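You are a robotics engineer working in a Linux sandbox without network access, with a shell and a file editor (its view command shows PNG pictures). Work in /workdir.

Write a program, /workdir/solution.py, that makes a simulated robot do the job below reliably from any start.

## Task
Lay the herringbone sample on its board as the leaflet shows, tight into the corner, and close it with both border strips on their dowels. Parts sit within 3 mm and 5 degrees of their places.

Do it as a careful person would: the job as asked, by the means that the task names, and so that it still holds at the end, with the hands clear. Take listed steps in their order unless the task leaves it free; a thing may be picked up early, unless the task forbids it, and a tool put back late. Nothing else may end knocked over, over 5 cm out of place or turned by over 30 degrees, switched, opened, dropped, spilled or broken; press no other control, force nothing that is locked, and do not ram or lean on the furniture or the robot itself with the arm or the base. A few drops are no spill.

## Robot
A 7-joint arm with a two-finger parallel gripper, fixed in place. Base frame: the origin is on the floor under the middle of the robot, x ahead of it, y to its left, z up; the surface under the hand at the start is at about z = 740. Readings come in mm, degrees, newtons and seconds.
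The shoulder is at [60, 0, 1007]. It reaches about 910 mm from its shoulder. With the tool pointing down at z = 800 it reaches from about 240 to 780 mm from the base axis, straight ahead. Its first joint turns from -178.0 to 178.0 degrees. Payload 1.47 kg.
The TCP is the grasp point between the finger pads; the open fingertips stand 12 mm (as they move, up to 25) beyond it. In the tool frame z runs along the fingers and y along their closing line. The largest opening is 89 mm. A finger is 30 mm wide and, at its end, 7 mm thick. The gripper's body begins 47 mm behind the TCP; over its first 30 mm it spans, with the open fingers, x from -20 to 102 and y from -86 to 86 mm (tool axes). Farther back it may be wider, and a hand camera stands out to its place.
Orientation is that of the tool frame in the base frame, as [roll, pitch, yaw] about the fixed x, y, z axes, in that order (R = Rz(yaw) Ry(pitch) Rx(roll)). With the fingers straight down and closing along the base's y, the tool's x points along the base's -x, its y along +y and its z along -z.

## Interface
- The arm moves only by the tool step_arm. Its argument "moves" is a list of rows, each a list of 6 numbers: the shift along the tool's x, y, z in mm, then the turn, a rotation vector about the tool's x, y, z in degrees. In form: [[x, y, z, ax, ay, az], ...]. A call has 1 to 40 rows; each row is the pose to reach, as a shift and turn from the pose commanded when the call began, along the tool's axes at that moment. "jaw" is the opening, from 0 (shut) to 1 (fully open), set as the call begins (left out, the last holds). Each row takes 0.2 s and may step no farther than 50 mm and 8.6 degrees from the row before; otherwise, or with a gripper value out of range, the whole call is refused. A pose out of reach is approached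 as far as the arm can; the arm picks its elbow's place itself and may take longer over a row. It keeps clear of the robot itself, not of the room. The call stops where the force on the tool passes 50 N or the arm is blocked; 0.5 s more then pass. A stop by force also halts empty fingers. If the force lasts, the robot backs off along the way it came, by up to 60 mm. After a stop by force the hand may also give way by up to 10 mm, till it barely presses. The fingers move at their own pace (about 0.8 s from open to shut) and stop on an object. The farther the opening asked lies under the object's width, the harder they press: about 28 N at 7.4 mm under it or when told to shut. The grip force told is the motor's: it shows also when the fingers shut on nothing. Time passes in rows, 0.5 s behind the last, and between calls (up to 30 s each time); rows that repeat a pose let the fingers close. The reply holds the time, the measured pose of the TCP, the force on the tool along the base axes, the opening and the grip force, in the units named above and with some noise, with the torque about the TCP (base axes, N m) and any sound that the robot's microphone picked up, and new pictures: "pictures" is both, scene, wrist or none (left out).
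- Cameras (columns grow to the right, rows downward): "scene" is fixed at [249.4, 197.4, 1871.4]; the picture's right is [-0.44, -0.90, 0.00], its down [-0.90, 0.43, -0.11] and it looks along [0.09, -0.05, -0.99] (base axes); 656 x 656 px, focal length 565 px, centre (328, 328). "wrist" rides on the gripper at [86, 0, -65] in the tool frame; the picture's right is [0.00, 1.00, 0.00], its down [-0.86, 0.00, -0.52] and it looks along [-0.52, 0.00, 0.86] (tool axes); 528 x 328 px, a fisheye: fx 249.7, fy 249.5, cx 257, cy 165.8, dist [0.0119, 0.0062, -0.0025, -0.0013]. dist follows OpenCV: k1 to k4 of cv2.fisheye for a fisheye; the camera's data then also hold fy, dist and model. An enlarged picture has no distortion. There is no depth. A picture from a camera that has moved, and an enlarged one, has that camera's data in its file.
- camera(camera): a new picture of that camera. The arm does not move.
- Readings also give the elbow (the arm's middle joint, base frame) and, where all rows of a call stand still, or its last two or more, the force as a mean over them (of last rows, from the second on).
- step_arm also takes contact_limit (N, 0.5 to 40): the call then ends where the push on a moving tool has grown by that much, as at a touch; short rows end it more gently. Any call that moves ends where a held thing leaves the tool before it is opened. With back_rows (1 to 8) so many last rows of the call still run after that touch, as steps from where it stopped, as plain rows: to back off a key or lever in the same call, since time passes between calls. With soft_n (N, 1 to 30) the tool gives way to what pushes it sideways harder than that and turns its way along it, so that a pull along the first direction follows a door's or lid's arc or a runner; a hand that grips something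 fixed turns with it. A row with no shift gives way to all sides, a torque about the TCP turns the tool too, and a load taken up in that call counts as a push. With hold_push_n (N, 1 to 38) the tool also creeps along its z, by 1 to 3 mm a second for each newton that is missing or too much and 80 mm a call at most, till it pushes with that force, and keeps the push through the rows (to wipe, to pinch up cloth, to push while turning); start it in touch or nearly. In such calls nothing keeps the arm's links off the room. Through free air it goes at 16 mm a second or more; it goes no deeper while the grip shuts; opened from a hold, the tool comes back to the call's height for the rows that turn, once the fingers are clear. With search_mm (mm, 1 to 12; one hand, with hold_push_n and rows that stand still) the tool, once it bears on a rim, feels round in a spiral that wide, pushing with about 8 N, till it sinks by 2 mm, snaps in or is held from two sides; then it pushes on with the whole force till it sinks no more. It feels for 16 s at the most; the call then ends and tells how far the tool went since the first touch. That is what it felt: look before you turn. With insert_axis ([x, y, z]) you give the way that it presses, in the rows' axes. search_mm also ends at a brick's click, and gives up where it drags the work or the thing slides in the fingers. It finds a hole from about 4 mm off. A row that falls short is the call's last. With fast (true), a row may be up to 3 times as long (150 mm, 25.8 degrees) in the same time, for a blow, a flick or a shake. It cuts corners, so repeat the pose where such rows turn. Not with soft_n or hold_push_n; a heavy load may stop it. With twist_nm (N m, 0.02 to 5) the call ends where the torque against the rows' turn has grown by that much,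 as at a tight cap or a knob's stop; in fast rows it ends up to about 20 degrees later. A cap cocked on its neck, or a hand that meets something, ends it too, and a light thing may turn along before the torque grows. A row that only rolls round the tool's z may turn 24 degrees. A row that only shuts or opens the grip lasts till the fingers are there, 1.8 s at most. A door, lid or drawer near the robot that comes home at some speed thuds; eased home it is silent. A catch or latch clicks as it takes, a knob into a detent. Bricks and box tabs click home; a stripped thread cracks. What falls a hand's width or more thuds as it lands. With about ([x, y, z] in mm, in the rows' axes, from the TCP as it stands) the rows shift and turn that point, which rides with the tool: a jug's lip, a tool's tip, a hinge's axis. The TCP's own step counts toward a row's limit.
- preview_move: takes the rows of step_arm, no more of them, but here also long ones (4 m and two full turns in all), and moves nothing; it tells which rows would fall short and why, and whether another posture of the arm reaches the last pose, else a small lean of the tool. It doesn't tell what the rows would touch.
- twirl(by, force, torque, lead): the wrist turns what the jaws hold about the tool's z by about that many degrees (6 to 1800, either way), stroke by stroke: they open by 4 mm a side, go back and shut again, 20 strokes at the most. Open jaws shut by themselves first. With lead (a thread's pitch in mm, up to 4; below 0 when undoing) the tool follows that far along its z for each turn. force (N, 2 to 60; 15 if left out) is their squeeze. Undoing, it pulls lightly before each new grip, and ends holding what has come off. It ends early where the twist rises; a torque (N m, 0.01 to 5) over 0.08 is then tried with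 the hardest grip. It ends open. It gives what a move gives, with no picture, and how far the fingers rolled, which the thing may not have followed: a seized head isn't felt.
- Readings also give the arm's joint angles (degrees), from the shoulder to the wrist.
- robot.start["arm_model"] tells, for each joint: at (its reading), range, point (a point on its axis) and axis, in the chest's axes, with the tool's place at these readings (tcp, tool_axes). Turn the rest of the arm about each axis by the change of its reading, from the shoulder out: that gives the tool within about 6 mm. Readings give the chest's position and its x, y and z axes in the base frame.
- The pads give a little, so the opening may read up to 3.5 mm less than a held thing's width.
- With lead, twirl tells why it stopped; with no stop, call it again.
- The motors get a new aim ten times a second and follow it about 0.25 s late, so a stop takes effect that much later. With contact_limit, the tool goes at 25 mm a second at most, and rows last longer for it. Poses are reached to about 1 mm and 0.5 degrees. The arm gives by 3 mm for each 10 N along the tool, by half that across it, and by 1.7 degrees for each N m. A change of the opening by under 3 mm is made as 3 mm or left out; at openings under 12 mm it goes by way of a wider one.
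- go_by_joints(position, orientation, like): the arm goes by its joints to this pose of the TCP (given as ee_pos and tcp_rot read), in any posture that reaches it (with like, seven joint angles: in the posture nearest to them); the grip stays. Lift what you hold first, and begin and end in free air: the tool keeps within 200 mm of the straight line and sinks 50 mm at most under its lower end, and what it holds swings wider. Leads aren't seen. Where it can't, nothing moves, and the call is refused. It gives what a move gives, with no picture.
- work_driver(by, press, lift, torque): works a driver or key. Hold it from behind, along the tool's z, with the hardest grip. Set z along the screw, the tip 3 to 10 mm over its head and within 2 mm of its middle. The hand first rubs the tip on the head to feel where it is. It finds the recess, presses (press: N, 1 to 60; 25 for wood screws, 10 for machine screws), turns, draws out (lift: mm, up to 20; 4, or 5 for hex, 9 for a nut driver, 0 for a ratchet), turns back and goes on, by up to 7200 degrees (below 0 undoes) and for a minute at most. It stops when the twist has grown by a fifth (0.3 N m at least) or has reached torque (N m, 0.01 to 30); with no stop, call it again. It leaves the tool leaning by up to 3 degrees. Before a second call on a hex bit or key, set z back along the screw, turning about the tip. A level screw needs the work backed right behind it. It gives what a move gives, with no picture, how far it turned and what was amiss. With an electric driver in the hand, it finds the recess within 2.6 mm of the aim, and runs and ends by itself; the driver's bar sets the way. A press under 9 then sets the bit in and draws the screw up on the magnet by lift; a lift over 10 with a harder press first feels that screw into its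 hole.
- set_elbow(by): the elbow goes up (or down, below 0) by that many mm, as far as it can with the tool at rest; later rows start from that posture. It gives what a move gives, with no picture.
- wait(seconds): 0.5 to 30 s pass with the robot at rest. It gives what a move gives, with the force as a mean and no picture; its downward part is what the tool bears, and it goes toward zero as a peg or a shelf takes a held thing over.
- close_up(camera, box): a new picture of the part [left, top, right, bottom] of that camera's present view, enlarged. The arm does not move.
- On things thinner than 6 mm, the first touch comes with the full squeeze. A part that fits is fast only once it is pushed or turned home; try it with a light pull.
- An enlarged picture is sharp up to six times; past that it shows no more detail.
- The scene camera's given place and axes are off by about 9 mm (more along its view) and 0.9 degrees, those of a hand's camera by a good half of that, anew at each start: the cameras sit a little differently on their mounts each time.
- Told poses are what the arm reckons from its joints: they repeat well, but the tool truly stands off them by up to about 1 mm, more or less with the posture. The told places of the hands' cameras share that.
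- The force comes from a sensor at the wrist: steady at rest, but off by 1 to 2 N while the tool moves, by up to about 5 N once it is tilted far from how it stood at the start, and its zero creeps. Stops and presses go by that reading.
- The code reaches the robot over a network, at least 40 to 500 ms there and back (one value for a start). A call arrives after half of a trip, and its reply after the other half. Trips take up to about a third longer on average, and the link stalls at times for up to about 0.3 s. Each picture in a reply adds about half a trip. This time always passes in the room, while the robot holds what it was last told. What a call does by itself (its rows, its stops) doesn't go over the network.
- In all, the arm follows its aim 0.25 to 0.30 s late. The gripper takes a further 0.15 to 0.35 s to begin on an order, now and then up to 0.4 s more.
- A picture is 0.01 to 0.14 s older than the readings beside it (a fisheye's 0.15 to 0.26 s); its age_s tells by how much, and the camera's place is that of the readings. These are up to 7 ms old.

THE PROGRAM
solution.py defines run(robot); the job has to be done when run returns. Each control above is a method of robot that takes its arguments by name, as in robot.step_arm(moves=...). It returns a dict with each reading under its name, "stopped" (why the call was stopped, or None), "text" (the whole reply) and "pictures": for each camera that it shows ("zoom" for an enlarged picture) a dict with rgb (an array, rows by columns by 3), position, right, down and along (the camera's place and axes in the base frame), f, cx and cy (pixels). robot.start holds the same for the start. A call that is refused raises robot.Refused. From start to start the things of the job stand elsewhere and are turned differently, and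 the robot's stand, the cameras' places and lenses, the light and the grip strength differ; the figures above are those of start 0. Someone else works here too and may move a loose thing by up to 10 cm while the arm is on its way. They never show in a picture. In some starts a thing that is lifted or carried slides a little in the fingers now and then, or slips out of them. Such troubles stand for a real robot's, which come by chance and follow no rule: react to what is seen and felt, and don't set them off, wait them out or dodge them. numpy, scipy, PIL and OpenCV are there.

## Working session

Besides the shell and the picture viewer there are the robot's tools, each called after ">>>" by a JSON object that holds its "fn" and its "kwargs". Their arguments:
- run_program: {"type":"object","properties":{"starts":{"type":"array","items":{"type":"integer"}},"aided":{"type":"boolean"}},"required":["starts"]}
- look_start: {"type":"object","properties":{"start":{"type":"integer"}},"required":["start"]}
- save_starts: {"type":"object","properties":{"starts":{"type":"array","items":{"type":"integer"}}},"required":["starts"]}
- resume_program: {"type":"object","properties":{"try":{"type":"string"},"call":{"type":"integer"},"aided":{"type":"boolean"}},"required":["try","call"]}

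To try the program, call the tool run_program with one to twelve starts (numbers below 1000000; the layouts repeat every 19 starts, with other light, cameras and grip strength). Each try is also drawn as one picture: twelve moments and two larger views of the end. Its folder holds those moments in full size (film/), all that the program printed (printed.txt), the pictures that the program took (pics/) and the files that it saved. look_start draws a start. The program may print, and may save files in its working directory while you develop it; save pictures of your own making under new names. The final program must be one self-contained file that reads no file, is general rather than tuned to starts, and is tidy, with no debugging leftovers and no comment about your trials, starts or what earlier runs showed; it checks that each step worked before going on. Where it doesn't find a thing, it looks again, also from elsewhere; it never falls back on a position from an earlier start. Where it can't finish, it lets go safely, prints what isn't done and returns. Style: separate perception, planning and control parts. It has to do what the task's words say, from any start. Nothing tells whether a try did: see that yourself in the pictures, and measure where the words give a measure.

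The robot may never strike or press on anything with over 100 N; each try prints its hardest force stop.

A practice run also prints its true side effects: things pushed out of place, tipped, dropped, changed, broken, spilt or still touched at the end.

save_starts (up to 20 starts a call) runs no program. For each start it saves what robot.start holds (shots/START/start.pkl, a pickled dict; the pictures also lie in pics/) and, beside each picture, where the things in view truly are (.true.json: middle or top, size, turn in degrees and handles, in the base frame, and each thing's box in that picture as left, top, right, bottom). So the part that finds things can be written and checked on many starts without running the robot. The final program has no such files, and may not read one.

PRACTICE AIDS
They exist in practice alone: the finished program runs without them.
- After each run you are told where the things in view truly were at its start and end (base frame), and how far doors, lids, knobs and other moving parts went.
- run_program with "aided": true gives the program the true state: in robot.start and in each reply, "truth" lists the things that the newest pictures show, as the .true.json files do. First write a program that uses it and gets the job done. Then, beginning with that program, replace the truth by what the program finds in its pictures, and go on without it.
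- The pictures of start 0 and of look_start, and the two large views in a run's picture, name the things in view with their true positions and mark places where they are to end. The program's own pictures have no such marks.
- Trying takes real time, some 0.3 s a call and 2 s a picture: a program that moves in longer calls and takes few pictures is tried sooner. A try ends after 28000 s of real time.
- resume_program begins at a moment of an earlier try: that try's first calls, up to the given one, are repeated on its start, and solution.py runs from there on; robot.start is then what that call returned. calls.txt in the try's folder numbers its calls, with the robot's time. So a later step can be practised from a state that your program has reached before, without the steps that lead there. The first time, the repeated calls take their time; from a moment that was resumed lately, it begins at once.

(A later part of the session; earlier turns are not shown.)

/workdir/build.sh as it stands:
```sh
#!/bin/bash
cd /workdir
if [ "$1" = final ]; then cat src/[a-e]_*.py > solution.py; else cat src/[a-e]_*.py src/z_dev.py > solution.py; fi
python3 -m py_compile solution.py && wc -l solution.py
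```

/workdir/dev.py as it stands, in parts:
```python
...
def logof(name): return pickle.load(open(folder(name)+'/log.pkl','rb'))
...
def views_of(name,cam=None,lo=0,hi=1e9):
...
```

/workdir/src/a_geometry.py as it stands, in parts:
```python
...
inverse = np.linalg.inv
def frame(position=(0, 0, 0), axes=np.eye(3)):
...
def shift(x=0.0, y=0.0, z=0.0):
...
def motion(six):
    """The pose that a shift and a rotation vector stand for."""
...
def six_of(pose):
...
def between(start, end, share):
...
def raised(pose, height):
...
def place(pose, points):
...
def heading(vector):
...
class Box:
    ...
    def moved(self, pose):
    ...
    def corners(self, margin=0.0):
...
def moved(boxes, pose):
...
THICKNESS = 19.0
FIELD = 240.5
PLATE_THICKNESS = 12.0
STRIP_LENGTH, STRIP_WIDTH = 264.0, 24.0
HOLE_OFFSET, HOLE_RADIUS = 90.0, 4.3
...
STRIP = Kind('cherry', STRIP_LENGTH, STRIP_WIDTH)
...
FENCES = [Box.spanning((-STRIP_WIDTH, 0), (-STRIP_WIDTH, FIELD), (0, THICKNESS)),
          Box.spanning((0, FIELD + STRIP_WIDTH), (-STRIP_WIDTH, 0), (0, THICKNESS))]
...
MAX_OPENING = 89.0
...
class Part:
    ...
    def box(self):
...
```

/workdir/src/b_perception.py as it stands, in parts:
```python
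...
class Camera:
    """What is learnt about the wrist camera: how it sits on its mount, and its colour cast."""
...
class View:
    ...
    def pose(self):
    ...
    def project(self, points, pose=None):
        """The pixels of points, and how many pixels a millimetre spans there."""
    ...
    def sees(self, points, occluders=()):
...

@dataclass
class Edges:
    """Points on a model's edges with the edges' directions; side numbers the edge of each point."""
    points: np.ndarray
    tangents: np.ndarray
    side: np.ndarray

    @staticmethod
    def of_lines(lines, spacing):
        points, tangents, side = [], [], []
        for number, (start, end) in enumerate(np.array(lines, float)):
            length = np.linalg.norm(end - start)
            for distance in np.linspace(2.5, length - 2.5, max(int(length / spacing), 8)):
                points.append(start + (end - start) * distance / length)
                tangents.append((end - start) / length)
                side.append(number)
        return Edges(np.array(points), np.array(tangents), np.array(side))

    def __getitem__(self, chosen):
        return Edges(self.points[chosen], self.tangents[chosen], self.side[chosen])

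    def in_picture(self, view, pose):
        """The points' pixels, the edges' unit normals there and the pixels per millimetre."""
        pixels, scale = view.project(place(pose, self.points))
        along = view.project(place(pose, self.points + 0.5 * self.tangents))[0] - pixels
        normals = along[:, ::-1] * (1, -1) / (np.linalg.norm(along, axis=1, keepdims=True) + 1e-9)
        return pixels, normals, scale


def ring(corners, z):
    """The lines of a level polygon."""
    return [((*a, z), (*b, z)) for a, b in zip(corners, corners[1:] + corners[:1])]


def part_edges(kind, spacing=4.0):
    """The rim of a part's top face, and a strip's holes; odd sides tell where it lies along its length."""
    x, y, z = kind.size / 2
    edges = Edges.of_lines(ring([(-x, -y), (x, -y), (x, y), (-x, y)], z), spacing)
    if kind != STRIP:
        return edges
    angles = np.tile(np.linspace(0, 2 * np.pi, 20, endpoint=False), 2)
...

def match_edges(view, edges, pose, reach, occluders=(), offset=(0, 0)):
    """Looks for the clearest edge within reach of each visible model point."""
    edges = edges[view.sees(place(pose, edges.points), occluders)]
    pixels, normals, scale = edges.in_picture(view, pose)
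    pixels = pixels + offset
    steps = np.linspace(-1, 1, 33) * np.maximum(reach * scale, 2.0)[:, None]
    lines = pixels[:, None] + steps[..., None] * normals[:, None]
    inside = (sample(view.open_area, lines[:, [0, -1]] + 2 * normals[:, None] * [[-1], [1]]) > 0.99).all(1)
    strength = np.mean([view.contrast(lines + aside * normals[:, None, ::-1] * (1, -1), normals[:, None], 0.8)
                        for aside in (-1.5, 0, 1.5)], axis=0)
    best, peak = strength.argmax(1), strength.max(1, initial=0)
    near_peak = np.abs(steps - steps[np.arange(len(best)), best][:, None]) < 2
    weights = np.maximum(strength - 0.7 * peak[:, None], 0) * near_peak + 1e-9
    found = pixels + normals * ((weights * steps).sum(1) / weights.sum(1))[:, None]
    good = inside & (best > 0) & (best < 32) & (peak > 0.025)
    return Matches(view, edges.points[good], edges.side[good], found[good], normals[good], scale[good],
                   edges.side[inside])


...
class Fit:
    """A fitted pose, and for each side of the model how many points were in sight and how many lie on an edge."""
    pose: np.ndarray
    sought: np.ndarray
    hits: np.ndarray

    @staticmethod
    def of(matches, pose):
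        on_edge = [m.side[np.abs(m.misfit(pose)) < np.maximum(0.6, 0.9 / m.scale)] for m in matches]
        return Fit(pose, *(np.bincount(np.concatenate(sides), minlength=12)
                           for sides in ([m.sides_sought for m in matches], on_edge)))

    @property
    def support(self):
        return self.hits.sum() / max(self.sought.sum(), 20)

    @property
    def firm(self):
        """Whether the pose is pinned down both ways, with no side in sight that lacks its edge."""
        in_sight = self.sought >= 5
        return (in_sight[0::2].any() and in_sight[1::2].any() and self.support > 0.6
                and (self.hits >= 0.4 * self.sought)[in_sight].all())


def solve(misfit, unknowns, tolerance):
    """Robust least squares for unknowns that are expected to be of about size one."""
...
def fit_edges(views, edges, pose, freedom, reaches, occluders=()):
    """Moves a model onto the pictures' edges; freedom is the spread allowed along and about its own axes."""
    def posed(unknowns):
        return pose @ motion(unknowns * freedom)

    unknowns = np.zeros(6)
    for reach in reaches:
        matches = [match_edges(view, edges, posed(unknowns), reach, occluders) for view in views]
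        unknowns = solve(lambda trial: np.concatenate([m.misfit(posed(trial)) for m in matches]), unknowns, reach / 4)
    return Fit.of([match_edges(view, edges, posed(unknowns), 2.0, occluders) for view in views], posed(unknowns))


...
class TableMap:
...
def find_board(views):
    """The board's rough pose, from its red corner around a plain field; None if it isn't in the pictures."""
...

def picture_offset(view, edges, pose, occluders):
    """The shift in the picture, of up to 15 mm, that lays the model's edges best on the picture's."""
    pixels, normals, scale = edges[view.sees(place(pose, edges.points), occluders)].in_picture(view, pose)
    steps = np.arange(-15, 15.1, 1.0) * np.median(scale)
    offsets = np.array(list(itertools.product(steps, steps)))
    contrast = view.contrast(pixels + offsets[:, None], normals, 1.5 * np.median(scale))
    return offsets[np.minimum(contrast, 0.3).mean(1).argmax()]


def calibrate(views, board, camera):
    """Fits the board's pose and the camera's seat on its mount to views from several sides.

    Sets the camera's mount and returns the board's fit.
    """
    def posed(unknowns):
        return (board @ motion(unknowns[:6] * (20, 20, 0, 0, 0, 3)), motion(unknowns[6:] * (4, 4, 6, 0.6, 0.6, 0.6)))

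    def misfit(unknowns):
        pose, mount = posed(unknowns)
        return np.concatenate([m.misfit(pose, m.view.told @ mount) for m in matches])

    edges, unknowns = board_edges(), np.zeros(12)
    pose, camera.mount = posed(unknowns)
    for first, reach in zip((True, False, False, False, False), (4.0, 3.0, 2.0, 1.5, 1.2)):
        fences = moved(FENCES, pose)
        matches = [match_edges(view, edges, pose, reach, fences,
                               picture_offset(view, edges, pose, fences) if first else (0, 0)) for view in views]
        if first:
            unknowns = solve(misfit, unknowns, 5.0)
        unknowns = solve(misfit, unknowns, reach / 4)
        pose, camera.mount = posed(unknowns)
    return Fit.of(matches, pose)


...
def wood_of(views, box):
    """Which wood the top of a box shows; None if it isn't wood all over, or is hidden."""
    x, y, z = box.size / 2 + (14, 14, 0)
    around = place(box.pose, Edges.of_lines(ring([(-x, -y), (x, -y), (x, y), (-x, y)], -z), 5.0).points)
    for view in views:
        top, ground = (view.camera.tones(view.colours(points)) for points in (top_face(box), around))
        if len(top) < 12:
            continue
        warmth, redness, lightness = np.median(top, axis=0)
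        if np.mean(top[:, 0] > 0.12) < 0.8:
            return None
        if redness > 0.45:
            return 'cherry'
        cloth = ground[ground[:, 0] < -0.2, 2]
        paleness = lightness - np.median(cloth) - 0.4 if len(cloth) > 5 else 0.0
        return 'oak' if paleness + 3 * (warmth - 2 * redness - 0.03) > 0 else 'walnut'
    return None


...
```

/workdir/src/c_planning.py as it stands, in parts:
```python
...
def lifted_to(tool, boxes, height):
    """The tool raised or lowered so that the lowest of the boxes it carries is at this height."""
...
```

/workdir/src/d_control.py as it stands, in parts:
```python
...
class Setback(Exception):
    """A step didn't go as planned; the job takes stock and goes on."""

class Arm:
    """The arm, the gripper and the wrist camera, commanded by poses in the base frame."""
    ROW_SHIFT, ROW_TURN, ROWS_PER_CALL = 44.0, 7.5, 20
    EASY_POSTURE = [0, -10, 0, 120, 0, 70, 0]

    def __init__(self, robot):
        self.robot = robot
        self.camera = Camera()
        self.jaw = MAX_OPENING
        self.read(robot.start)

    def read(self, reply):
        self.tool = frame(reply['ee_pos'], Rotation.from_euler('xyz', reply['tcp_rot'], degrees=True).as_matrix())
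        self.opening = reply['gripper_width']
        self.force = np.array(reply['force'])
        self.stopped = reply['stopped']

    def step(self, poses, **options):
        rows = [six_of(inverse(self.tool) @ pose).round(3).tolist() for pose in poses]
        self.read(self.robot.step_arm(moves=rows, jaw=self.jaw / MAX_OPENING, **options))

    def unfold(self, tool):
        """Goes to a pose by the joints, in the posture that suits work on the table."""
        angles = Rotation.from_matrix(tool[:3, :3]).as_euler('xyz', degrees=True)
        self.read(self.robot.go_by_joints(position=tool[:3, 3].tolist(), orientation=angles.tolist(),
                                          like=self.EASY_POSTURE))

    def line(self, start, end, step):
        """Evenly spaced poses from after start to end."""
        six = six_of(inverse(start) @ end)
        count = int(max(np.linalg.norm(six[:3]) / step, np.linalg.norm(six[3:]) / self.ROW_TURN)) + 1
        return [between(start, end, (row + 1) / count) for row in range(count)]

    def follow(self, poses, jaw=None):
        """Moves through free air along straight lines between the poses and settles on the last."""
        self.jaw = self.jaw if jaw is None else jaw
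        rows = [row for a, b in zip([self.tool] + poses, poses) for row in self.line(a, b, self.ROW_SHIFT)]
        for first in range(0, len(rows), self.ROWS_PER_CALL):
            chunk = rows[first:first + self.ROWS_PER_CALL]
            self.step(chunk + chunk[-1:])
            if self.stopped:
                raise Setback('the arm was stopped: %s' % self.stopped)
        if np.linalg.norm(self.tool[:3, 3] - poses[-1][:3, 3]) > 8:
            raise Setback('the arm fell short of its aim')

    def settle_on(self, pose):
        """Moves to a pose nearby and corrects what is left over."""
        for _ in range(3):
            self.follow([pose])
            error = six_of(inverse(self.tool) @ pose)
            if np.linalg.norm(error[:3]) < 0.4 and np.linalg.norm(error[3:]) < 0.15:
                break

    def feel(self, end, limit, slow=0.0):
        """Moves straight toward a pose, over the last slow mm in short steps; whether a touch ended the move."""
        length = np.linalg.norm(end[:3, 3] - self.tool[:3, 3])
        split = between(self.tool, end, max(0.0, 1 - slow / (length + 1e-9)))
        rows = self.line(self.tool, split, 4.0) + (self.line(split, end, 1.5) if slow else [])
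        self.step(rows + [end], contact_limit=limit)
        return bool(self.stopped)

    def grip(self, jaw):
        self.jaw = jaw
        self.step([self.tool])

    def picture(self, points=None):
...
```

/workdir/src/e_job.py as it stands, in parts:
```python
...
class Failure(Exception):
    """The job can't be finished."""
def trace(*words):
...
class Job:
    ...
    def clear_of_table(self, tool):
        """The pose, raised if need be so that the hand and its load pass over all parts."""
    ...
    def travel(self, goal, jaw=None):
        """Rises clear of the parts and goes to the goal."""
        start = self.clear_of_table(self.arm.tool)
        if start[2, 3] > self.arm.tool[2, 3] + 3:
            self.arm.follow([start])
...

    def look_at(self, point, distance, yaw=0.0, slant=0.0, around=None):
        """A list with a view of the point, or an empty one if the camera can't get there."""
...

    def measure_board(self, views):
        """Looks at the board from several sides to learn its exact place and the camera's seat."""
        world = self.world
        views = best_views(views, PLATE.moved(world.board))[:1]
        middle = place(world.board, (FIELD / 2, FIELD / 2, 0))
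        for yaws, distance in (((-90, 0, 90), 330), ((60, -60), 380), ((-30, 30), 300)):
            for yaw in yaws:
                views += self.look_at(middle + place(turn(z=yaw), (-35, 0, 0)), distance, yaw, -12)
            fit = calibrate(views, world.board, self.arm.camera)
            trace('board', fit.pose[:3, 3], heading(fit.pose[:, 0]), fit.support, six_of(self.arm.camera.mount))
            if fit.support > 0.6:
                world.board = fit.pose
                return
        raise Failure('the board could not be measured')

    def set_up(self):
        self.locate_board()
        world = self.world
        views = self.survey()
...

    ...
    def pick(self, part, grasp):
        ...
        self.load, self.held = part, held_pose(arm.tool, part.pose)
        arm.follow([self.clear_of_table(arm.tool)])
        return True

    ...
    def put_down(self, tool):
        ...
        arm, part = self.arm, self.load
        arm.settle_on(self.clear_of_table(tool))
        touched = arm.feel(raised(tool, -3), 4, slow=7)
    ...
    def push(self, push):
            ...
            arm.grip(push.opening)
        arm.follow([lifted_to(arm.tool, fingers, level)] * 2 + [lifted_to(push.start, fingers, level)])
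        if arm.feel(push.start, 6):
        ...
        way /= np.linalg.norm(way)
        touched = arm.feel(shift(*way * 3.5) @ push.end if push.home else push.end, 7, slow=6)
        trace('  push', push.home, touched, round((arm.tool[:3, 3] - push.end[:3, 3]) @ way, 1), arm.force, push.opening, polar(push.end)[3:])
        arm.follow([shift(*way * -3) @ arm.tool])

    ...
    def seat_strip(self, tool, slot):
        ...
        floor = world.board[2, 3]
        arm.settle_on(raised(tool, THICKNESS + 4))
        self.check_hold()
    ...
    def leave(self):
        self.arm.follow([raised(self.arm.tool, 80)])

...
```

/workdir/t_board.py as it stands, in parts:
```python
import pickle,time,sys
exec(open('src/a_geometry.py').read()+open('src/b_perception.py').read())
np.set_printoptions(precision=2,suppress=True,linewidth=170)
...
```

View /workdir/v/show.png

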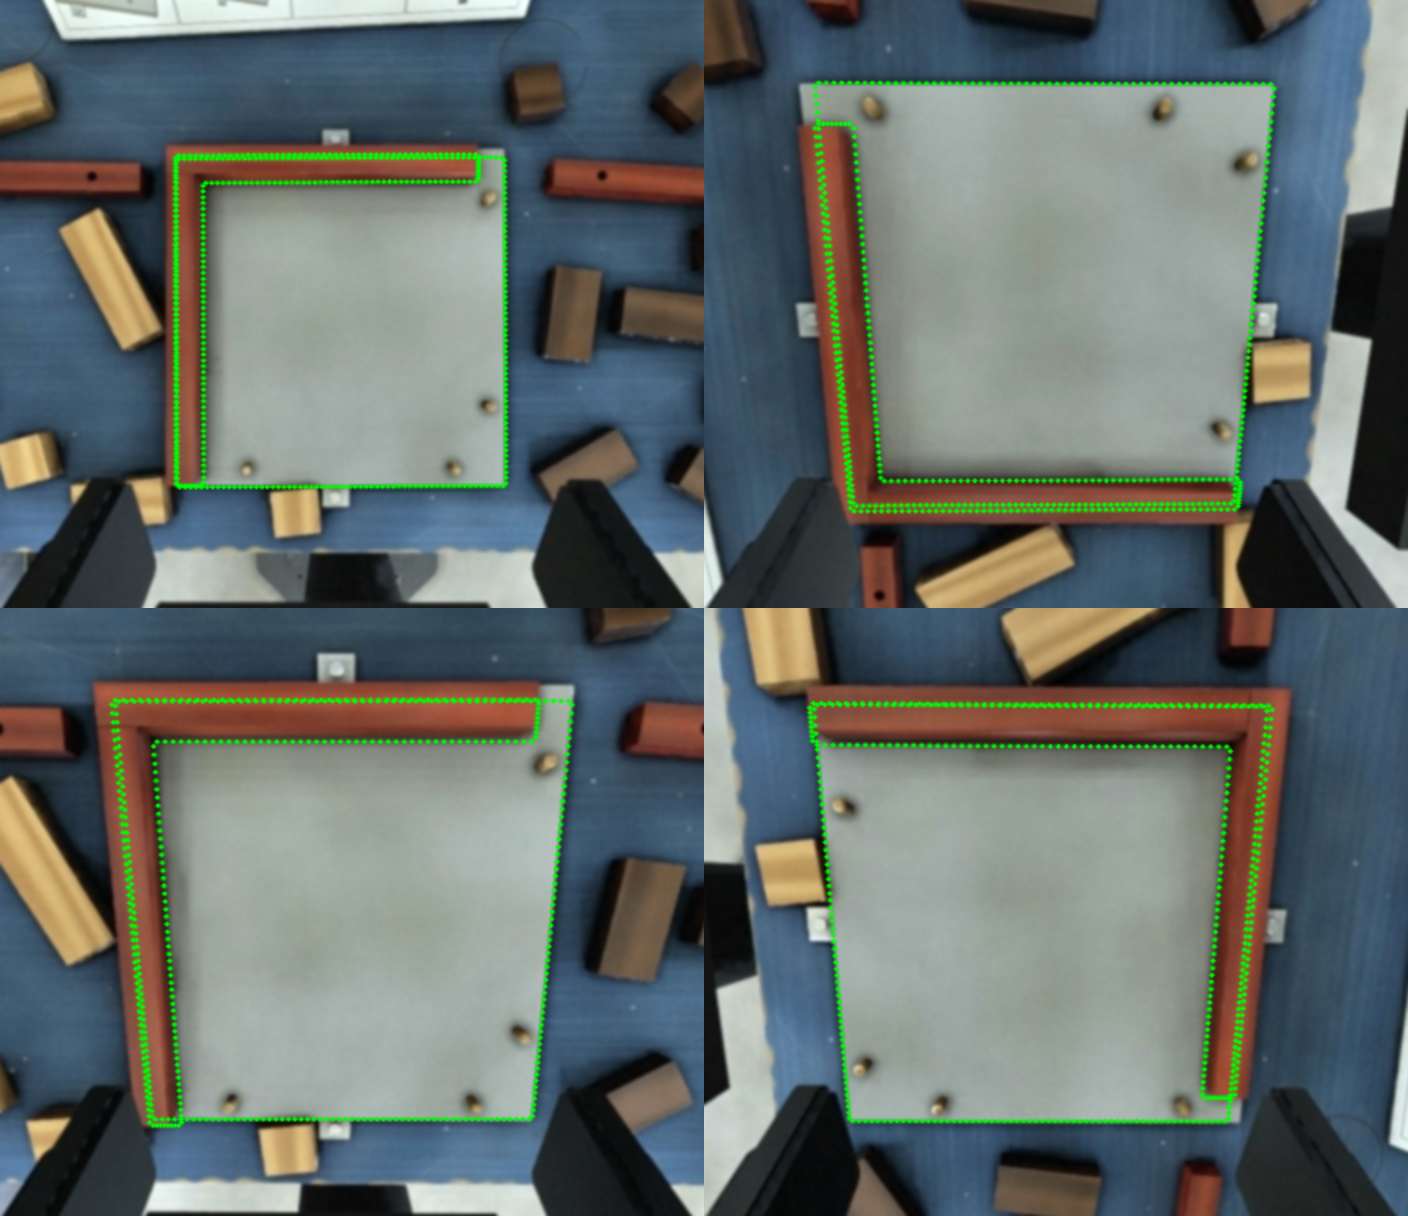

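```bash
cd /workdir && python3 - <<'EOF'
s=open('src/b_perception.py').read()
a=s.index('@dataclass\nclass Edges');b=s.index('@dataclass\nclass Matches')
s=s[:a]+'''@dataclass
class Edges:
    """Points on a model's edges, with the edge's direction and number and the way across the side face to its twin.

    The edges at the foot of a side face have the number -1.
    """
    points: np.ndarray
    tangents: np.ndarray
    side: np.ndarray
    to_twin: np.ndarray

    @staticmethod
    def of_prism(corners, top, height, spacing):
        """The upper and lower rims of an upright prism whose corners are listed anticlockwise."""
        rows = []
        for number, (start, end) in enumerate(zip(corners, corners[1:] + corners[:1])):
            start, way = np.r_[start, top], np.r_[np.subtract(end, start), 0]
            length = np.linalg.norm(way)
            for distance in np.linspace(2.5, length - 2.5, max(int(length / spacing), 8)):
                point = start + way * distance / length
                rows += [(point, way / length, number, (0, 0, -height)),
                         (point - (0, 0, height), way / length, -1, (0, 0, height))]
        return Edges(*map(np.array, zip(*rows)))

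    def __add__(self, other):
        return Edges(*(np.concatenate(pair) for pair in zip(vars(self).values(), vars(other).values())))

    def __getitem__(self, chosen):
        return Edges(*(values[chosen] for values in vars(self).values()))

    def in_picture(self, view, pose):
        """The points' pixels, the edges' unit normals there and the pixels per millimetre."""
        pixels, scale = view.project(place(pose, self.points))
        along = view.project(place(pose, self.points + 0.5 * self.tangents))[0] - pixels
        normals = along[:, ::-1] * (1, -1) / (np.linalg.norm(along, axis=1, keepdims=True) + 1e-9)
        return pixels, normals, scale

    def in_sight(self, view, pose, occluders, reach=0.0):
        """The points that show, without those whose twin shows within reach and could be mistaken for them."""
        upper = self.side >= 0
        pixels, normals, scale = self.in_picture(view, pose)
        apart = np.abs(((view.project(place(pose, self.points + self.to_twin))[0] - pixels) * normals).sum(1)) / scale
        feet = self.points + self.to_twin * upper[:, None]
        facing = (np.cross(self.tangents, (0, 0, 1)) * (place(inverse(pose), view.eye) - feet)).sum(1) > 0
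        face_shows = facing & (apart > 0.7) & view.sees(place(pose, feet), occluders)
        return self[view.sees(place(pose, self.points), occluders) & np.where(face_shows, apart > reach + 1, upper)]


def rectangle(x, y):
    return [(x[0], y[0]), (x[1], y[0]), (x[1], y[1]), (x[0], y[1])]


@functools.lru_cache(maxsize=None)
def part_edges(kind):
    """A part's rims and a strip's holes; the odd sides tell where it lies along its length."""
    x, y, z = kind.size / 2
    edges = Edges.of_prism(rectangle((-x, x), (-y, y)), z, THICKNESS, 4.0)
    if kind != STRIP:
        return edges
    angles = np.tile(np.linspace(0, 2 * np.pi, 20, endpoint=False), 2)
    radial = np.column_stack([np.cos(angles), np.sin(angles), 0 * angles])
    rims = HOLE_RADIUS * radial + np.repeat([(-HOLE_OFFSET, 0, z), (HOLE_OFFSET, 0, z)], 20, axis=0)
    return edges + Edges(rims, np.cross((0, 0, 1), radial), np.repeat((5, 7), 20), 0 * rims)


def board_edges():
    out, far, limits = -STRIP_WIDTH, FIELD + STRIP_WIDTH, (-30, FIELD + 30)
    fences = [(out, out), (far, out), (far, 0), (0, 0), (0, FIELD), (out, FIELD)]
    return (Edges.of_prism(fences, THICKNESS, THICKNESS, 5.0)
            + Edges.of_prism(rectangle(limits, limits), 0, PLATE_THICKNESS, 5.0))


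'''+s[b:]
s=s.replace('''def match_edges(view, edges, pose, reach, occluders=(), offset=(0, 0)):
    """Looks for the clearest edge within reach of each visible model point."""
    edges = edges[view.sees(place(pose, edges.points), occluders)]
    pixels, normals, scale = edges.in_picture(view, pose)
    pixels = pixels + offset
''','''def match_edges(view, edges, pose, reach, occluders=(), roughly_placed=False):
    """Looks for the clearest edge within reach of each visible model point."""
    edges = edges.in_sight(view, pose, occluders, 0.0 if roughly_placed else reach)
    pixels, normals, scale = edges.in_picture(view, pose)
    if roughly_placed:
        pixels = align_in_picture(view, pixels, normals, np.median(scale))
''')
s=s.replace('''def match_edges(''','''def align_in_picture(view, pixels, normals, scale):
    """Edge pixels, shifted by up to 18 mm and scaled by up to 6 %, so that they lie best on the picture's edges."""
    steps = np.arange(-18, 18.1, 1.5) * scale
    offsets = np.array(list(itertools.product(steps, steps)))
    middle = pixels.mean(0)
    trials = np.concatenate([middle + (pixels - middle) * zoom + offsets[:, None]
                             for zoom in np.arange(0.94, 1.061, 0.015)])
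    contrast = view.contrast(trials[:, ::3], normals[::3], 1.5 * scale)
    return trials[np.minimum(contrast, 0.3).mean(1).argmax()]


def match_edges(''',1)
a=s.index('def picture_offset');b=s.index('def calibrate')
s=s[:a]+s[b:]
s=s.replace('''    for first, reach in zip((True, False, False, False, False), (4.0, 3.0, 2.0, 1.5, 1.2)):
        fences = moved(FENCES, pose)
        matches = [match_edges(view, edges, pose, reach, fences,
                               picture_offset(view, edges, pose, fences) if first else (0, 0)) for view in views]
        if first:
            unknowns = solve(misfit, unknowns, 5.0)
        unknowns = solve(misfit, unknowns, reach / 4)
        pose, camera.mount = posed(unknowns)
''','''    for number, (reach, tolerance) in enumerate(((3.0, 2.0), (3.0, 0.8), (2.0, 0.5), (1.5, 0.4), (1.2, 0.3))):
        matches = [match_edges(view, edges, pose, reach, moved(FENCES, pose), number == 0) for view in views]
        unknowns = solve(misfit, unknowns, tolerance)
        pose, camera.mount = posed(unknowns)
''')
s=s.replace('''        return Fit(pose, *(np.bincount(np.concatenate(sides), minlength=12)
                           for sides in ([m.sides_sought for m in matches], on_edge)))''','''        return Fit(pose, *(np.bincount(np.concatenate([[-1]] + sides) + 1, minlength=9)[1:]
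                           for sides in ([m.sides_sought for m in matches], on_edge)))''')
s=s.replace("for each side of the model how many","for each upper edge of the model how many")
s=s.replace('''    x, y, z = box.size / 2 + (14, 14, 0)
    around = place(box.pose, Edges.of_lines(ring([(-x, -y), (x, -y), (x, y), (-x, y)], -z), 5.0).points)
''','''    x, y, z = box.size / 2 + (14, 14, 0)
    around = place(box.pose, Edges.of_prism(rectangle((-x, x), (-y, y)), -z, 0, 8.0).points)
''')
s=s.replace("return Fit.of([match_edges(view, edges, posed(unknowns), 2.0, occluders) for view in views], posed(unknowns))","return Fit.of([match_edges(view, edges, posed(unknowns), 1.5, occluders) for view in views], posed(unknowns))")
open('src/b_perception.py','w').write(s)
EOF
cat > t1.py <<'EOF'
from dev import *
V,cam=views_of('009_start0');V=list(V.values())
b=find_board(V[:1]);U=[V[3]]+V[6:9]
np.set_printoptions(precision=2)
for U in (U,[V[3]]+V[9:11],[V[3]]+V[11:13],[V[3]]+V[6:]):
    t=time.time();f=calibrate(U,b,cam);print(six_of(f.pose),f.support,six_of(cam.mount),f.hits,f.sought,time.time()-t)
EOF
python3 t1.py; python3 t_board.py | cut -c1-130
```

```text
[577.61 147.51 752.     0.     0.   178.55] 0.8163771712158809 [-1.98 -0.55  9.96  0.36 -0.42  1.11] [196 201 282 110  14 184   0   0] [199 212 396 191  24 187   0   0] 0.7550113201141357
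[577.42 147.43 752.     0.     0.   178.55] 0.7998154981549815 [-2.08  0.1  10.19  0.4  -0.38  1.14] [221 179 229  70  16 152   0   0] [226 192 328 158  24 156   0   0] 0.5296642780303955
[577.89 146.87 752.     0.     0.   178.25] 0.8387755102040816 [-2.31 -0.19 10.11  0.35 -0.41  1.42] [149 164 257  82  23 147   0   0] [156 174 320 154  24 152   0   0] 0.5063183307647705
[577.37 147.66 752.     0.     0.   178.62] 0.8323100537221796 [-2.5  -0.79 10.01  0.29 -0.32  1.07] [464 420 627 240  37 381   0   0] [477 446 838 397  56 392   0   0] 1.2994499206542969
100 [568.25 103.25] [574.91 100.48 752.  ] -179.9 sup0.78 [ 4.61  0.81  0.4   0.66 -0.13  0.48] leaf (array([703., -47.]), 2) 24 [
101 [711.33 155.13] [723.59 150.21 752.  ] 179.97 sup0.83 [ 6.37 -0.88 -5.31  0.7   0.32 -0.21] leaf (array([805., 175.]), 6) 20 [
102 [670.25 148.25] [675.58 151.18 752.  ] -179.98 sup0.76 [-1.29 -0.57 -9.87 -0.4   0.14  0.04] leaf (array([784.,  58.]), -7) 22
103 [622.25  49.25] [626.37  49.53 752.  ] 179.88 sup0.90 [ 0.69 -5.15  2.74 -0.14 -0.31  0.2 ] leaf (array([754.,  34.]), -7) 22 
104 [678.33 149.13] [675.47 150.29 752.  ] 179.99 sup0.92 [ 2.19  0.57  3.23  0.02 -0.18 -0.36] leaf None 23 [1.82 0.75 0.84 1.07]
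105 [529.25 202.25] [525.22 200.99 752.  ] 179.98 sup0.80 [ 1.61  0.49  4.44 -0.4   0.19  0.03] leaf (array([640.,  43.]), -6) 24 
106 [679.25 199.25] [675.71 200.69 752.  ] 180.0 sup0.86 [-0.95  2.88  5.17 -0.09 -0.08 -0.01] leaf (array([748., 178.]), 0) 22 [1
107 [523.25 151.25] [526.18 150.46 752.  ] 179.95 sup0.84 [-0.22 -5.76  5.25 -0.41  0.25  0.47] leaf (array([619.,  46.]), -3) 21 
108 [520.25 196.25] [524.58 200.76 752.  ] -179.95 sup0.87 [-0.51 -3.9   2.03  0.04 -0.31 -0.16] leaf (array([622.,  25.]), 1) 25 
12 [523.25 151.25] [524.94 150.52 752.  ] 179.98 sup0.78 [ 4.77 -0.44  7.35  0.13 -0.28  0.37] leaf (array([619.,  46.]), -3) 24 [
```

```bash
cd /workdir && cat > t1.py <<'EOF'
from dev import *
V,cam=views_of('009_start0');V=list(V.values())
b=find_board(V[:1])
np.set_printoptions(precision=2)
for U in (V[2:5]+V[6:9],V[2:5]+V[9:11],V[2:5]+V[6:7]+V[8:9],V[:1]+V[2:5]+V[6:]):
    t=time.time();f=calibrate(U,b,cam);print(six_of(f.pose),f.support,six_of(cam.mount),f.hits,f.sought,time.time()-t)
EOF
python3 t1.py
python3 - <<'EOF'
s=open('/workdir/src/e_job.py').read()
a=s.index('    def measure_board');b=s.index('    def set_up')
s=s[:a]+'''    def measure_board(self, views):
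        """Looks at the board from several sides and heights to learn its exact place and the camera's seat."""
        world = self.world
        middle = place(world.board, (FIELD / 2, FIELD / 2, 0))
        views = sorted(views, key=lambda view: np.linalg.norm(view.eye - middle))[:3]
        rounds = ((((90, 120), 330, -90, -12), ((20, 20), 230, 0, -30), ((150, 120), 330, 90, -25)),
                  (((120, 120), 380, 50, 10), ((120, 120), 380, -50, -30)))
        for looks in rounds:
            for spot, distance, yaw, slant in looks:
                views += self.look_at(place(world.board, (*spot, 0)), distance, yaw, slant)
            fit = calibrate(views, world.board, self.arm.camera)
            trace('board', fit.pose[:3, 3], round(heading(fit.pose[:, 0]), 2), round(fit.support, 2), six_of(self.arm.camera.mount))
            if fit.support > 0.65:
                world.board = fit.pose
                return
        raise Failure('the board could not be measured')

'''+s[b:]
open('/workdir/src/e_job.py','w').write(s)
EOF
./build.sh
```

```text
[574.71 150.53 752.     0.     0.   179.95] 0.7991120976692564 [-2.79 -0.62  9.83  0.33 -0.14 -0.26] [257 283 404 192  23 281   0   0] [316 296 569 297  40 284   0   0] 0.9701094627380371
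[574.45 150.49 752.     0.     0.   179.96] 0.785799522673031 [-3.13  0.03 10.07  0.37 -0.09 -0.27] [283 260 352 148  25 249   0   0] [343 275 501 264  40 253   0   0] 0.7956509590148926
[574.77 150.5  752.     0.     0.   179.95] 0.7813121272365805 [-2.84 -0.1   9.85  0.4  -0.13 -0.27] [213 230 334 151  20 231   0   0] [271 248 481 244  32 233   0   0] 0.7802526950836182
[574.6  150.62 752.     0.     0.   179.97] 0.8182326621923938 [-2.74 -0.64  9.95  0.3  -0.13 -0.28] [577 564 817 384  54 530   0   0] [ 644  591 1109  611   80  541    0    0] 1.8258748054504395
1533 solution.py
```

>>> {"fn": "run_program", "kwargs": {"starts": [0]}}

```text
start 0: the program ran to its end; ended at 89 s after 46 calls; force stops 1, the hardest at 60 N; side effects: none; picture: runs/010_start0/film.png
truly, at the start (base frame, mm): long oak block middle [303.0, 451.0, 749.0], turned -78.0 degrees; square walnut block middle [655.0, -148.0, 749.0], turned -81.0 degrees; long walnut block middle [292.0, -330.0, 749.0], turned 58.0 degrees; long oak block middle [378.0, 414.0, 749.0], turned -88.0 degrees; square oak block middle [283.0, 65.0, 749.0], turned -174.0 degrees; short walnut block middle [457.0, -178.0, 749.0], turned -8.0 degrees; long walnut block middle [379.0, -366.0, 749.0], turned -91.0 degrees; long oak block middle [489.0, 428.0, 749.0], turned -110.0 degrees; short oak block middle [290.0, 221.0, 749.0], turned 95.0 degrees; long walnut block middle [454.0, -281.0, 749.0], turned 83.0 degrees; long walnut block middle [518.0, -355.0, 749.0], turned -89.0 degrees; long oak block middle [488.0, 228.0, 749.0], turned -152.0 degrees; short walnut block middle [320.0, -191.0, 749.0], turned -59.0 degrees; short oak block middle [648.0, 331.0, 749.0], turned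 108.0 degrees; square walnut block middle [651.0, -284.0, 749.0], turned 137.0 degrees; square oak block middle [327.0, 305.0, 749.0], turned 16.0 degrees
truly, at the end (base frame, mm): long oak block middle [303.0, 451.0, 749.0], turned -78.0 degrees; square walnut block middle [655.0, -148.0, 749.0], turned -81.0 degrees; long walnut block middle [292.0, -330.0, 749.0], turned 58.0 degrees; long oak block middle [378.0, 414.0, 749.0], turned -88.0 degrees; square oak block middle [283.0, 65.0, 749.0], turned -174.0 degrees; short walnut block middle [457.0, -178.0, 749.0], turned -8.0 degrees; long walnut block middle [379.0, -366.0, 749.0], turned -91.0 degrees; long oak block middle [489.0, 428.0, 749.0], turned -110.0 degrees; short oak block middle [290.0, 221.0, 749.0], turned 95.0 degrees; long walnut block middle [454.0, -281.0, 749.0], turned 83.0 degrees; long walnut block middle [518.0, -355.0, 749.0], turned -89.0 degrees; long oak block middle [545.0, 86.0, 761.0], turned -98.0 degrees; short walnut block middle [320.0, -191.0, 749.0], turned -59.0 degrees; short oak block middle [648.0, 331.0, 749.0], turned 108.0 degrees; square walnut block middle [651.0, -284.0, 749.0], turned 137.0 degrees; square oak block middle [327.0, 305.0, 749.0], turned 16.0 degrees
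Taking stock again: the arm was stopped: stopped in row 5: the force on the tool passed its limit at 60 N (the readings are from after the stop); the commanded pose is now the measured one.
Not finished: setback.
calls 46 cpu 7
```

```bash
cd /workdir && cat runs/010_start0/trace.txt; cat > calls.py <<'EOF'
from dev import *
L=logof(sys.argv[1]);lo,hi=int(sys.argv[2]),int(sys.argv[3])
for i,(n,kw,d) in enumerate(L['log']):
    if not lo<=i+1<=hi: continue
    if isinstance(d,str): print(i+1,n,'REFUSED',d);continue
    if n=='close_up': print(i+1,'pic');continue
    m=kw.get('moves')
    print(i+1,n if not m else '%d rows %s'%(len(m),np.array(m[-1])),{k:round(v,2) for k,v in kw.items() if k in('contact_limit',)},'->',d['time'],d['ee_pos'],d['tcp_rot'],'F',d['force'],'w',d['gripper_width'],(d['stopped'] or '')[:int(sys.argv[4]) if len(sys.argv)>4 else 40], d['joint angles'] if len(sys.argv)>5 else '')
EOF
python3 calls.py 010_start0 27 46
```

```text
[13] leaflet [721.   64.  740.    0.    0.    2.5]
[20] board [574.5 150.5 752. ] -179.97 0.84 [-2.6 -0.3  9.7  0.4 -0.1 -0.3]
[20] leaflet [718.  70. 740.   0.   0.   2.]
[20] missing []
[20] long oak block at row 1, column 1 1
[20]   pick long oak block [487.4 227.  749.5] cost 0.0 [483.9  28.  770.1  -0.    0.    0. ]
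[22]   sight long oak block [0.  0.8 0.2] 1.0
[28]   hold [-1.  -0.2 -1.2 -0.   0.6  0.1] 0.93
[32]   down True -0.9 [ 0.1  0.   0.9 -0.1 -0.3  0.3]
[33] long oak block at row 1, column 1 2
[39]   push False False 0.1 [-0.1  0.  -0.2] 0.0 [79.6 -0.   0. ]
[43]   push True False 0.4 [ 0.7 -5.1 -0.3] 0.0 [88.2 -0.   0. ]
[45] Taking stock again: the arm was stopped: stopped in row 5: the force on the tool passed its limit at 60 N (the readings are from after the stop); the commanded pose is now the measured one.
[45] Not finished: setback.
27 15 rows [-26.  149.6   0.6  -0.1  -0.1 -61.5] {} -> 59.4 [535.2, 83.8, 816.9] [-180.0, 0.0, 89.7] F [-0.1, 0.3, -0.8] w 39.8  
28 pic
29 2 rows [ 1.  -0.4 -2.1  0.   0.6 -0.3] {} -> 60.6 [534.4, 85.1, 818.9] [179.8, -0.4, 90.2] F [-0.1, 0.2, -1.0] w 39.8  
30 2 rows [-0.3  0.4 -0.1  0.2  0.2  0.2] {} -> 61.7 [535.1, 84.7, 819.0] [-179.8, -0.6, 90.2] F [-0.1, 0.1, -0.9] w 39.8  
31 2 rows [ 0.1 -0.3 -0.  -0.2 -0.   0.2] {} -> 62.8 [534.9, 84.2, 819.4] [-180.0, -1.1, 89.7] F [-0.3, 0.1, -0.8] w 39.8  
32 14 rows [-0.1 -0.1 38.4  0.  -0.5 -0.3] {'contact_limit': 4} -> 66.1 [534.8, 84.9, 783.1] [179.9, -0.3, 89.7] F [0.0, 0.3, 0.2] w 39.8 stopped in row 13: the force on the tool 
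33 1 rows [ 0.  0.  0. -0. -0. -0.] {} -> 67.7 [534.6, 84.8, 783.0] [179.9, -0.3, 90.0] F [-0.2, 0.2, -0.3] w 45.6  
34 2 rows [  0.1   0.  -28.2  -0.    0.    0. ] {} -> 68.8 [534.0, 85.3, 812.1] [179.9, -0.3, 90.0] F [0.0, -0.1, -0.3] w 45.6  
35 3 rows [ -0.4 -37.6   0.9   0.1  -0.3  -0. ] {} -> 70.6 [496.7, 84.3, 810.7] [179.9, -0.2, 90.0] F [-0.3, 0.1, -0.2] w 0.0  
36 1 rows [-0. -0. -0.  0.  0.  0.] {} -> 71.5 [496.7, 84.3, 810.6] [179.9, -0.2, 90.0] F [-0.1, 0.1, -0.3] w 0.0  
37 4 rows [ 0.6 -0.3  8.2  0.1 -0.2 -0. ] {} -> 72.9 [497.1, 85.2, 802.3] [-179.8, 0.2, 90.0] F [-0.1, 0.0, -0.3] w 0.0  
38 7 rows [-0.2 -0.6 21.9 -0.2  0.2 -0. ] {'contact_limit': 6} -> 75.1 [495.6, 85.1, 779.7] [179.9, 0.1, 89.9] F [-0.1, 0.0, -0.3] w 0.0  
39 10 rows [-0.2 23.8 -0.7  0.1  0.1 -0.1] {'contact_limit': 7} -> 77.7 [519.5, 84.4, 781.3] [179.9, 0.1, 89.9] F [-0.1, 0.0, -0.2] w 0.0  
40 2 rows [-0. -3. -0. -0. -0. -0.] {} -> 78.8 [516.7, 84.5, 781.1] [179.8, 0.1, 90.0] F [-0.1, 0.0, -0.1] w 0.0  
41 5 rows [-79.6  36.4 -21.    0.2   0.1  -0. ] {} -> 80.6 [553.5, 4.5, 802.4] [-179.9, -0.3, 90.3] F [0.0, 0.0, -0.5] w 0.0  
42 7 rows [ 0.3 -0.4 22.  -0.1 -0.3  0.3] {'contact_limit': 6} -> 82.7 [553.0, 5.6, 780.4] [-179.6, 0.2, 89.8] F [0.1, 0.3, -0.2] w 0.0  
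43 7 rows [13.4  0.  -0.  -0.4  0.2 -0.2] {'contact_limit': 7} -> 84.8 [553.3, 15.9, 780.0] [179.7, 0.2, 90.0] F [0.7, -5.1, -0.3] w 0.0  
44 2 rows [-3.  0.  0.  0. -0. -0.] {} -> 85.8 [553.3, 15.8, 779.9] [179.7, 0.0, 90.3] F [0.1, -0.7, -0.6] w 0.0  
45 5 rows [ 74.9 -38.4 -22.7   0.3  -0.    0.3] {} -> 87.4 [537.3, 15.4, 807.4] [178.9, 2.8, 86.0] F [0.6, -3.2, -0.7] w 0.0 stopped in row 5: the force on the tool  
46 3 rows [ -3.9   1.5 -79.9  -0.   -0.    0. ] {} -> 88.6 [536.7, 17.1, 888.4] [178.7, 2.6, 86.1] F [0.1, 0.2, -0.2] w 0.0  
```

```bash
cd /workdir && cat > t2.py <<'EOF'
from dev import *
L=logof(sys.argv[1]);P=lambda d:frame(d['ee_pos'],Rotation.from_euler('xyz',d['tcp_rot'],degrees=True).as_matrix())
np.set_printoptions(precision=2)
cmd=P(L['start'])
for i,(n,kw,d) in enumerate(L['log']):
    if n=='close_up': continue
    if n=='go_by_joints': cmd=frame(kw['position'],Rotation.from_euler('xyz',kw['orientation'],degrees=True).as_matrix())
    else: cmd=cmd@motion(kw['moves'][-1])
    e=P(d)@inverse(cmd)
    print(i+1,len(kw.get('moves',[])),'c' if 'contact_limit' in kw else ' ',P(d)[:3,3]-cmd[:3,3],six_of(e)[3:],d['stopped'] or '')
    if d['stopped']: cmd=P(d)
EOF
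python3 t2.py 010_start0
```

```text
1 0   [-0.74 -0.1  -0.52] [ 0.17 -0.   -0.1 ] 
3 21   [-0.32 -0.58  0.12] [ 0.24 -0.1  -0.14] 
4 3   [0.05 0.19 0.03] [-0.1  -0.   -0.14] 
6 9   [-0.76  0.09 -0.18] [ 0.07 -0.2  -0.14] 
8 15   [-0.06 -0.31  0.02] [-0.1  -0.2  -0.04] 
10 17   [-0.36 -0.31 -0.29] [-0.19 -0.    0.11] 
12 10   [ 0.04 -0.21 -0.05] [-0.02  0.2  -0.09] 
14 21   [-0.09  0.16 -0.26] [ 0.14 -0.1  -0.  ] 
15 6   [0.19 0.29 0.4 ] [-0.06 -0.1  -0.1 ] 
17 15   [-0.38  0.23 -0.27] [-0.16  0.2  -0.  ] 
19 16   [-0.03 -0.24 -0.13] [-0.26 -0.   -0.12] 
21 14   [-0.29  0.3   0.26] [-0.17  0.04 -0.08] 
23 3   [ 0.35 -0.03 -0.76] [-0.08  0.09 -0.22] 
24 5 c [-0.49 -0.13 -0.06] [0.01 0.14 0.24] 
25 1   [-0.59 -0.23 -0.06] [0.01 0.14 0.14] 
26 3   [-0.07  0.16  0.81] [0.01 0.14 0.14] 
27 15   [ 0.44  0.   -0.23] [ 0.01  0.14 -0.19] 
29 2   [ 0.06  0.27 -0.36] [-0.19 -0.07  0.05] 
30 2   [ 0.38  0.13 -0.4 ] [-0.19  0.12  0.3 ] 
31 2   [ 0.49 -0.51 -0.03] [0.32 0.11 0.04] 
32 14 c [ 0.43 -0.24  2.04] [ 0.02  0.01 -0.22] stopped in row 13: the force on the tool changed by as much as was asked; the commanded pose now lies on the row's line, as far along as the tool got
33 1   [-0.2 -0.1 -0.1] [0.  0.  0.3] 
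34 2   [-0.8   0.4   0.77] [0.  0.  0.3] 
35 3   [-0.55 -0.39  0.37] [ 0.2  -0.1   0.27] 
36 1   [-0.55 -0.39  0.27] [ 0.2  -0.1   0.27] 
37 4   [ 0.12 -0.06  0.18] [0.   0.1  0.25] 
38 7 c [-0.77  0.14 -0.52] [-0.1   0.    0.12] 
39 10 c [-0.66 -0.32  0.38] [-0.2 -0.1 -0. ] 
40 2   [-0.46 -0.22  0.17] [-0.2 -0.2  0.1] 
41 5   [ 0.03 -0.51  0.58] [ 0.1  -0.1   0.37] 
42 7 c [0.   0.21 0.58] [-0.1   0.3   0.14] 
43 7 c [ 0.21 -2.87  0.15] [-0.3   0.    0.12] 
44 2   [0.22 0.03 0.07] [-0.1   0.    0.42] 
45 5   [ 22.55 -75.28   4.94] [-2.94 -0.99 -3.58] stopped in row 5: the force on the tool passed its limit at 60 N (the readings are from after the stop); the commanded pose is now the measured one
46 3   [-0.6  1.7  1. ] [ 0.19 -0.21  0.11] 
```

```bash
cd /workdir && python3 - <<'EOF'
s=open('src/d_control.py').read()
a=s.index('class Arm');b=s.index('    def picture')
s=s[:a]+'''class Arm:
    """The arm, the gripper and the wrist camera, commanded by poses in the base frame.

    tool is the measured pose and aim the commanded one, from which the robot counts the rows.
    """
    ROW_SHIFT, ROW_TURN, ROWS_PER_CALL = 44.0, 7.5, 20
    EASY_POSTURE = [0, -10, 0, 120, 0, 70, 0]

    def __init__(self, robot):
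        self.robot = robot
        self.camera = Camera()
        self.jaw = MAX_OPENING
        self.read(robot.start)
        self.aim = self.tool

    def read(self, reply):
        self.tool = frame(reply['ee_pos'], Rotation.from_euler('xyz', reply['tcp_rot'], degrees=True).as_matrix())
        self.opening = reply['gripper_width']
        self.force = np.array(reply['force'])
        self.stopped = reply['stopped']

    def step(self, poses, **options):
        rows = [six_of(inverse(self.aim) @ pose).round(3).tolist() for pose in poses]
        self.read(self.robot.step_arm(moves=rows, jaw=self.jaw / MAX_OPENING, **options))
        self.aim = self.tool if self.stopped else poses[-1]

    def unfold(self, tool):
        """Goes to a pose by the joints, in the posture that suits work on the table."""
        angles = Rotation.from_matrix(tool[:3, :3]).as_euler('xyz', degrees=True)
        self.read(self.robot.go_by_joints(position=tool[:3, 3].tolist(), orientation=angles.tolist(),
                                          like=self.EASY_POSTURE))
        self.aim = self.tool

    def line(self, start, end, step):
        """Evenly spaced poses from after start to end."""
        six = six_of(inverse(start) @ end)
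        count = int(max(np.linalg.norm(six[:3]) / step, np.linalg.norm(six[3:]) / self.ROW_TURN)) + 1
        return [between(start, end, (row + 1) / count) for row in range(count)]

    def follow(self, poses, jaw=None):
        """Moves through free air along straight lines between the poses and settles on the last."""
        self.jaw = self.jaw if jaw is None else jaw
        for _ in range(2):
            rows = [row for a, b in zip([self.aim] + poses, poses) for row in self.line(a, b, self.ROW_SHIFT)]
            for first in range(0, len(rows), self.ROWS_PER_CALL):
                chunk = rows[first:first + self.ROWS_PER_CALL]
                self.step(chunk + chunk[-1:])
                if self.stopped:
                    raise Setback('the arm was stopped (%s)' % self.stopped)
            error = six_of(inverse(self.aim) @ self.tool)
            if np.linalg.norm(error[:3]) < 2 and np.linalg.norm(error[3:]) < 1:
                self.aim = between(self.aim, self.tool, 0.2)
                return
            self.aim, poses = self.tool, poses[-1:]
        if np.linalg.norm(error[:3]) > 8:
            raise Setback('the arm fell short of its aim')

    def feel(self, end, limit, slow=0.0):
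        """Moves straight toward a pose, over the last slow mm in short steps; whether a touch ended the move."""
        start, way = self.aim, end[:3, 3] - self.aim[:3, 3]
        split = between(start, end, max(0.0, 1 - slow / (np.linalg.norm(way) + 1e-9)))
        rows = self.line(start, split, 4.0) + (self.line(split, end, 1.5) if slow else [])
        self.step(rows + [end], contact_limit=limit)
        if self.stopped:
            self.aim = between(start, end, (self.tool[:3, 3] - start[:3, 3]) @ way / (way @ way + 1e-9))
        return bool(self.stopped)

    def grip(self, jaw):
        self.jaw = jaw
        self.step([self.aim])

'''+s[b:]
open('src/d_control.py','w').write(s)
s=open('src/e_job.py').read()
s=s.replace("arm.settle_on(self.clear_of_table(tool))","arm.follow([self.clear_of_table(tool)])").replace("arm.settle_on(raised(tool, THICKNESS + 4))","arm.follow([raised(tool, THICKNESS + 4)])")
s=s.replace('''        start = self.clear_of_table(self.arm.tool)
        if start[2, 3] > self.arm.tool[2, 3] + 3:''','''        start = self.clear_of_table(self.arm.aim)
        if start[2, 3] > self.arm.aim[2, 3] + 3:''')
s=s.replace("arm.follow([self.clear_of_table(arm.tool)])","arm.follow([self.clear_of_table(arm.aim)])")
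s=s.replace("[lifted_to(arm.tool, fingers, level)] * 2","[lifted_to(arm.aim, fingers, level)] * 2")
s=s.replace("shift(*way * 3.5) @ push.end if push.home else push.end, 7, slow=6)","shift(*way * 7) @ push.end if push.home else push.end, 6, slow=9 if push.home else 0)")
s=s.replace("        arm.follow([shift(*way * -3) @ arm.tool])","        arm.follow([shift(*way * (way @ (arm.tool[:3, 3] - arm.aim[:3, 3]) - 4)) @ arm.aim])")
s=s.replace("raised(self.arm.tool, 80)","raised(self.arm.aim, 80)")
open('src/e_job.py','w').write(s)
EOF
./build.sh
```

```text
1539 solution.py
```

>>> {"fn": "run_program", "kwargs": {"starts": [0]}}

```text
start 0: the program ran to its end; ended at 157 s after 83 calls; force stops 0; side effects: none; picture: runs/011_start0/film.png
truly, at the start (base frame, mm): long oak block middle [303.0, 451.0, 749.0], turned -78.0 degrees; square walnut block middle [655.0, -148.0, 749.0], turned -81.0 degrees; long walnut block middle [292.0, -330.0, 749.0], turned 58.0 degrees; long oak block middle [378.0, 414.0, 749.0], turned -88.0 degrees; square oak block middle [283.0, 65.0, 749.0], turned -174.0 degrees; short walnut block middle [457.0, -178.0, 749.0], turned -8.0 degrees; long walnut block middle [379.0, -366.0, 749.0], turned -91.0 degrees; long oak block middle [489.0, 428.0, 749.0], turned -110.0 degrees; short oak block middle [290.0, 221.0, 749.0], turned 95.0 degrees; long walnut block middle [454.0, -281.0, 749.0], turned 83.0 degrees; long walnut block middle [518.0, -355.0, 749.0], turned -89.0 degrees; long oak block middle [488.0, 228.0, 749.0], turned -152.0 degrees; short walnut block middle [320.0, -191.0, 749.0], turned -59.0 degrees; short oak block middle [648.0, 331.0, 749.0], turned 108.0 degrees; square walnut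 block middle [651.0, -284.0, 749.0], turned 137.0 degrees; square oak block middle [327.0, 305.0, 749.0], turned 16.0 degrees
truly, at the end (base frame, mm): long oak block middle [303.0, 451.0, 749.0], turned -78.0 degrees; square walnut block middle [655.0, -148.0, 749.0], turned -81.0 degrees; long walnut block middle [292.0, -330.0, 749.0], turned 58.0 degrees; long oak block middle [378.0, 414.0, 749.0], turned -88.0 degrees; square oak block middle [283.0, 65.0, 749.0], turned -174.0 degrees; short walnut block middle [457.0, -178.0, 749.0], turned -8.0 degrees; long walnut block middle [476.0, 131.0, 761.0], turned 0.0 degrees; long oak block middle [489.0, 428.0, 749.0], turned -110.0 degrees; short oak block middle [290.0, 221.0, 749.0], turned 95.0 degrees; long walnut block middle [454.0, -281.0, 749.0], turned 83.0 degrees; long walnut block middle [518.0, -355.0, 749.0], turned -89.0 degrees; long oak block middle [556.0, 90.0, 761.0], turned -90.0 degrees; short walnut block middle [320.0, -191.0, 749.0], turned -59.0 degrees; short oak block middle [648.0, 331.0, 749.0], turned 108.0 degrees; square walnut block middle [651.0, -284.0, 749.0], turned 137.0 degrees; square oak block middle [327.0, 305.0, 749.0], turned 16.0 degrees
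Taking stock again: the long walnut block at row 2, column 1 is not in its place.
Not finished: setback.
calls 83 cpu 9
```

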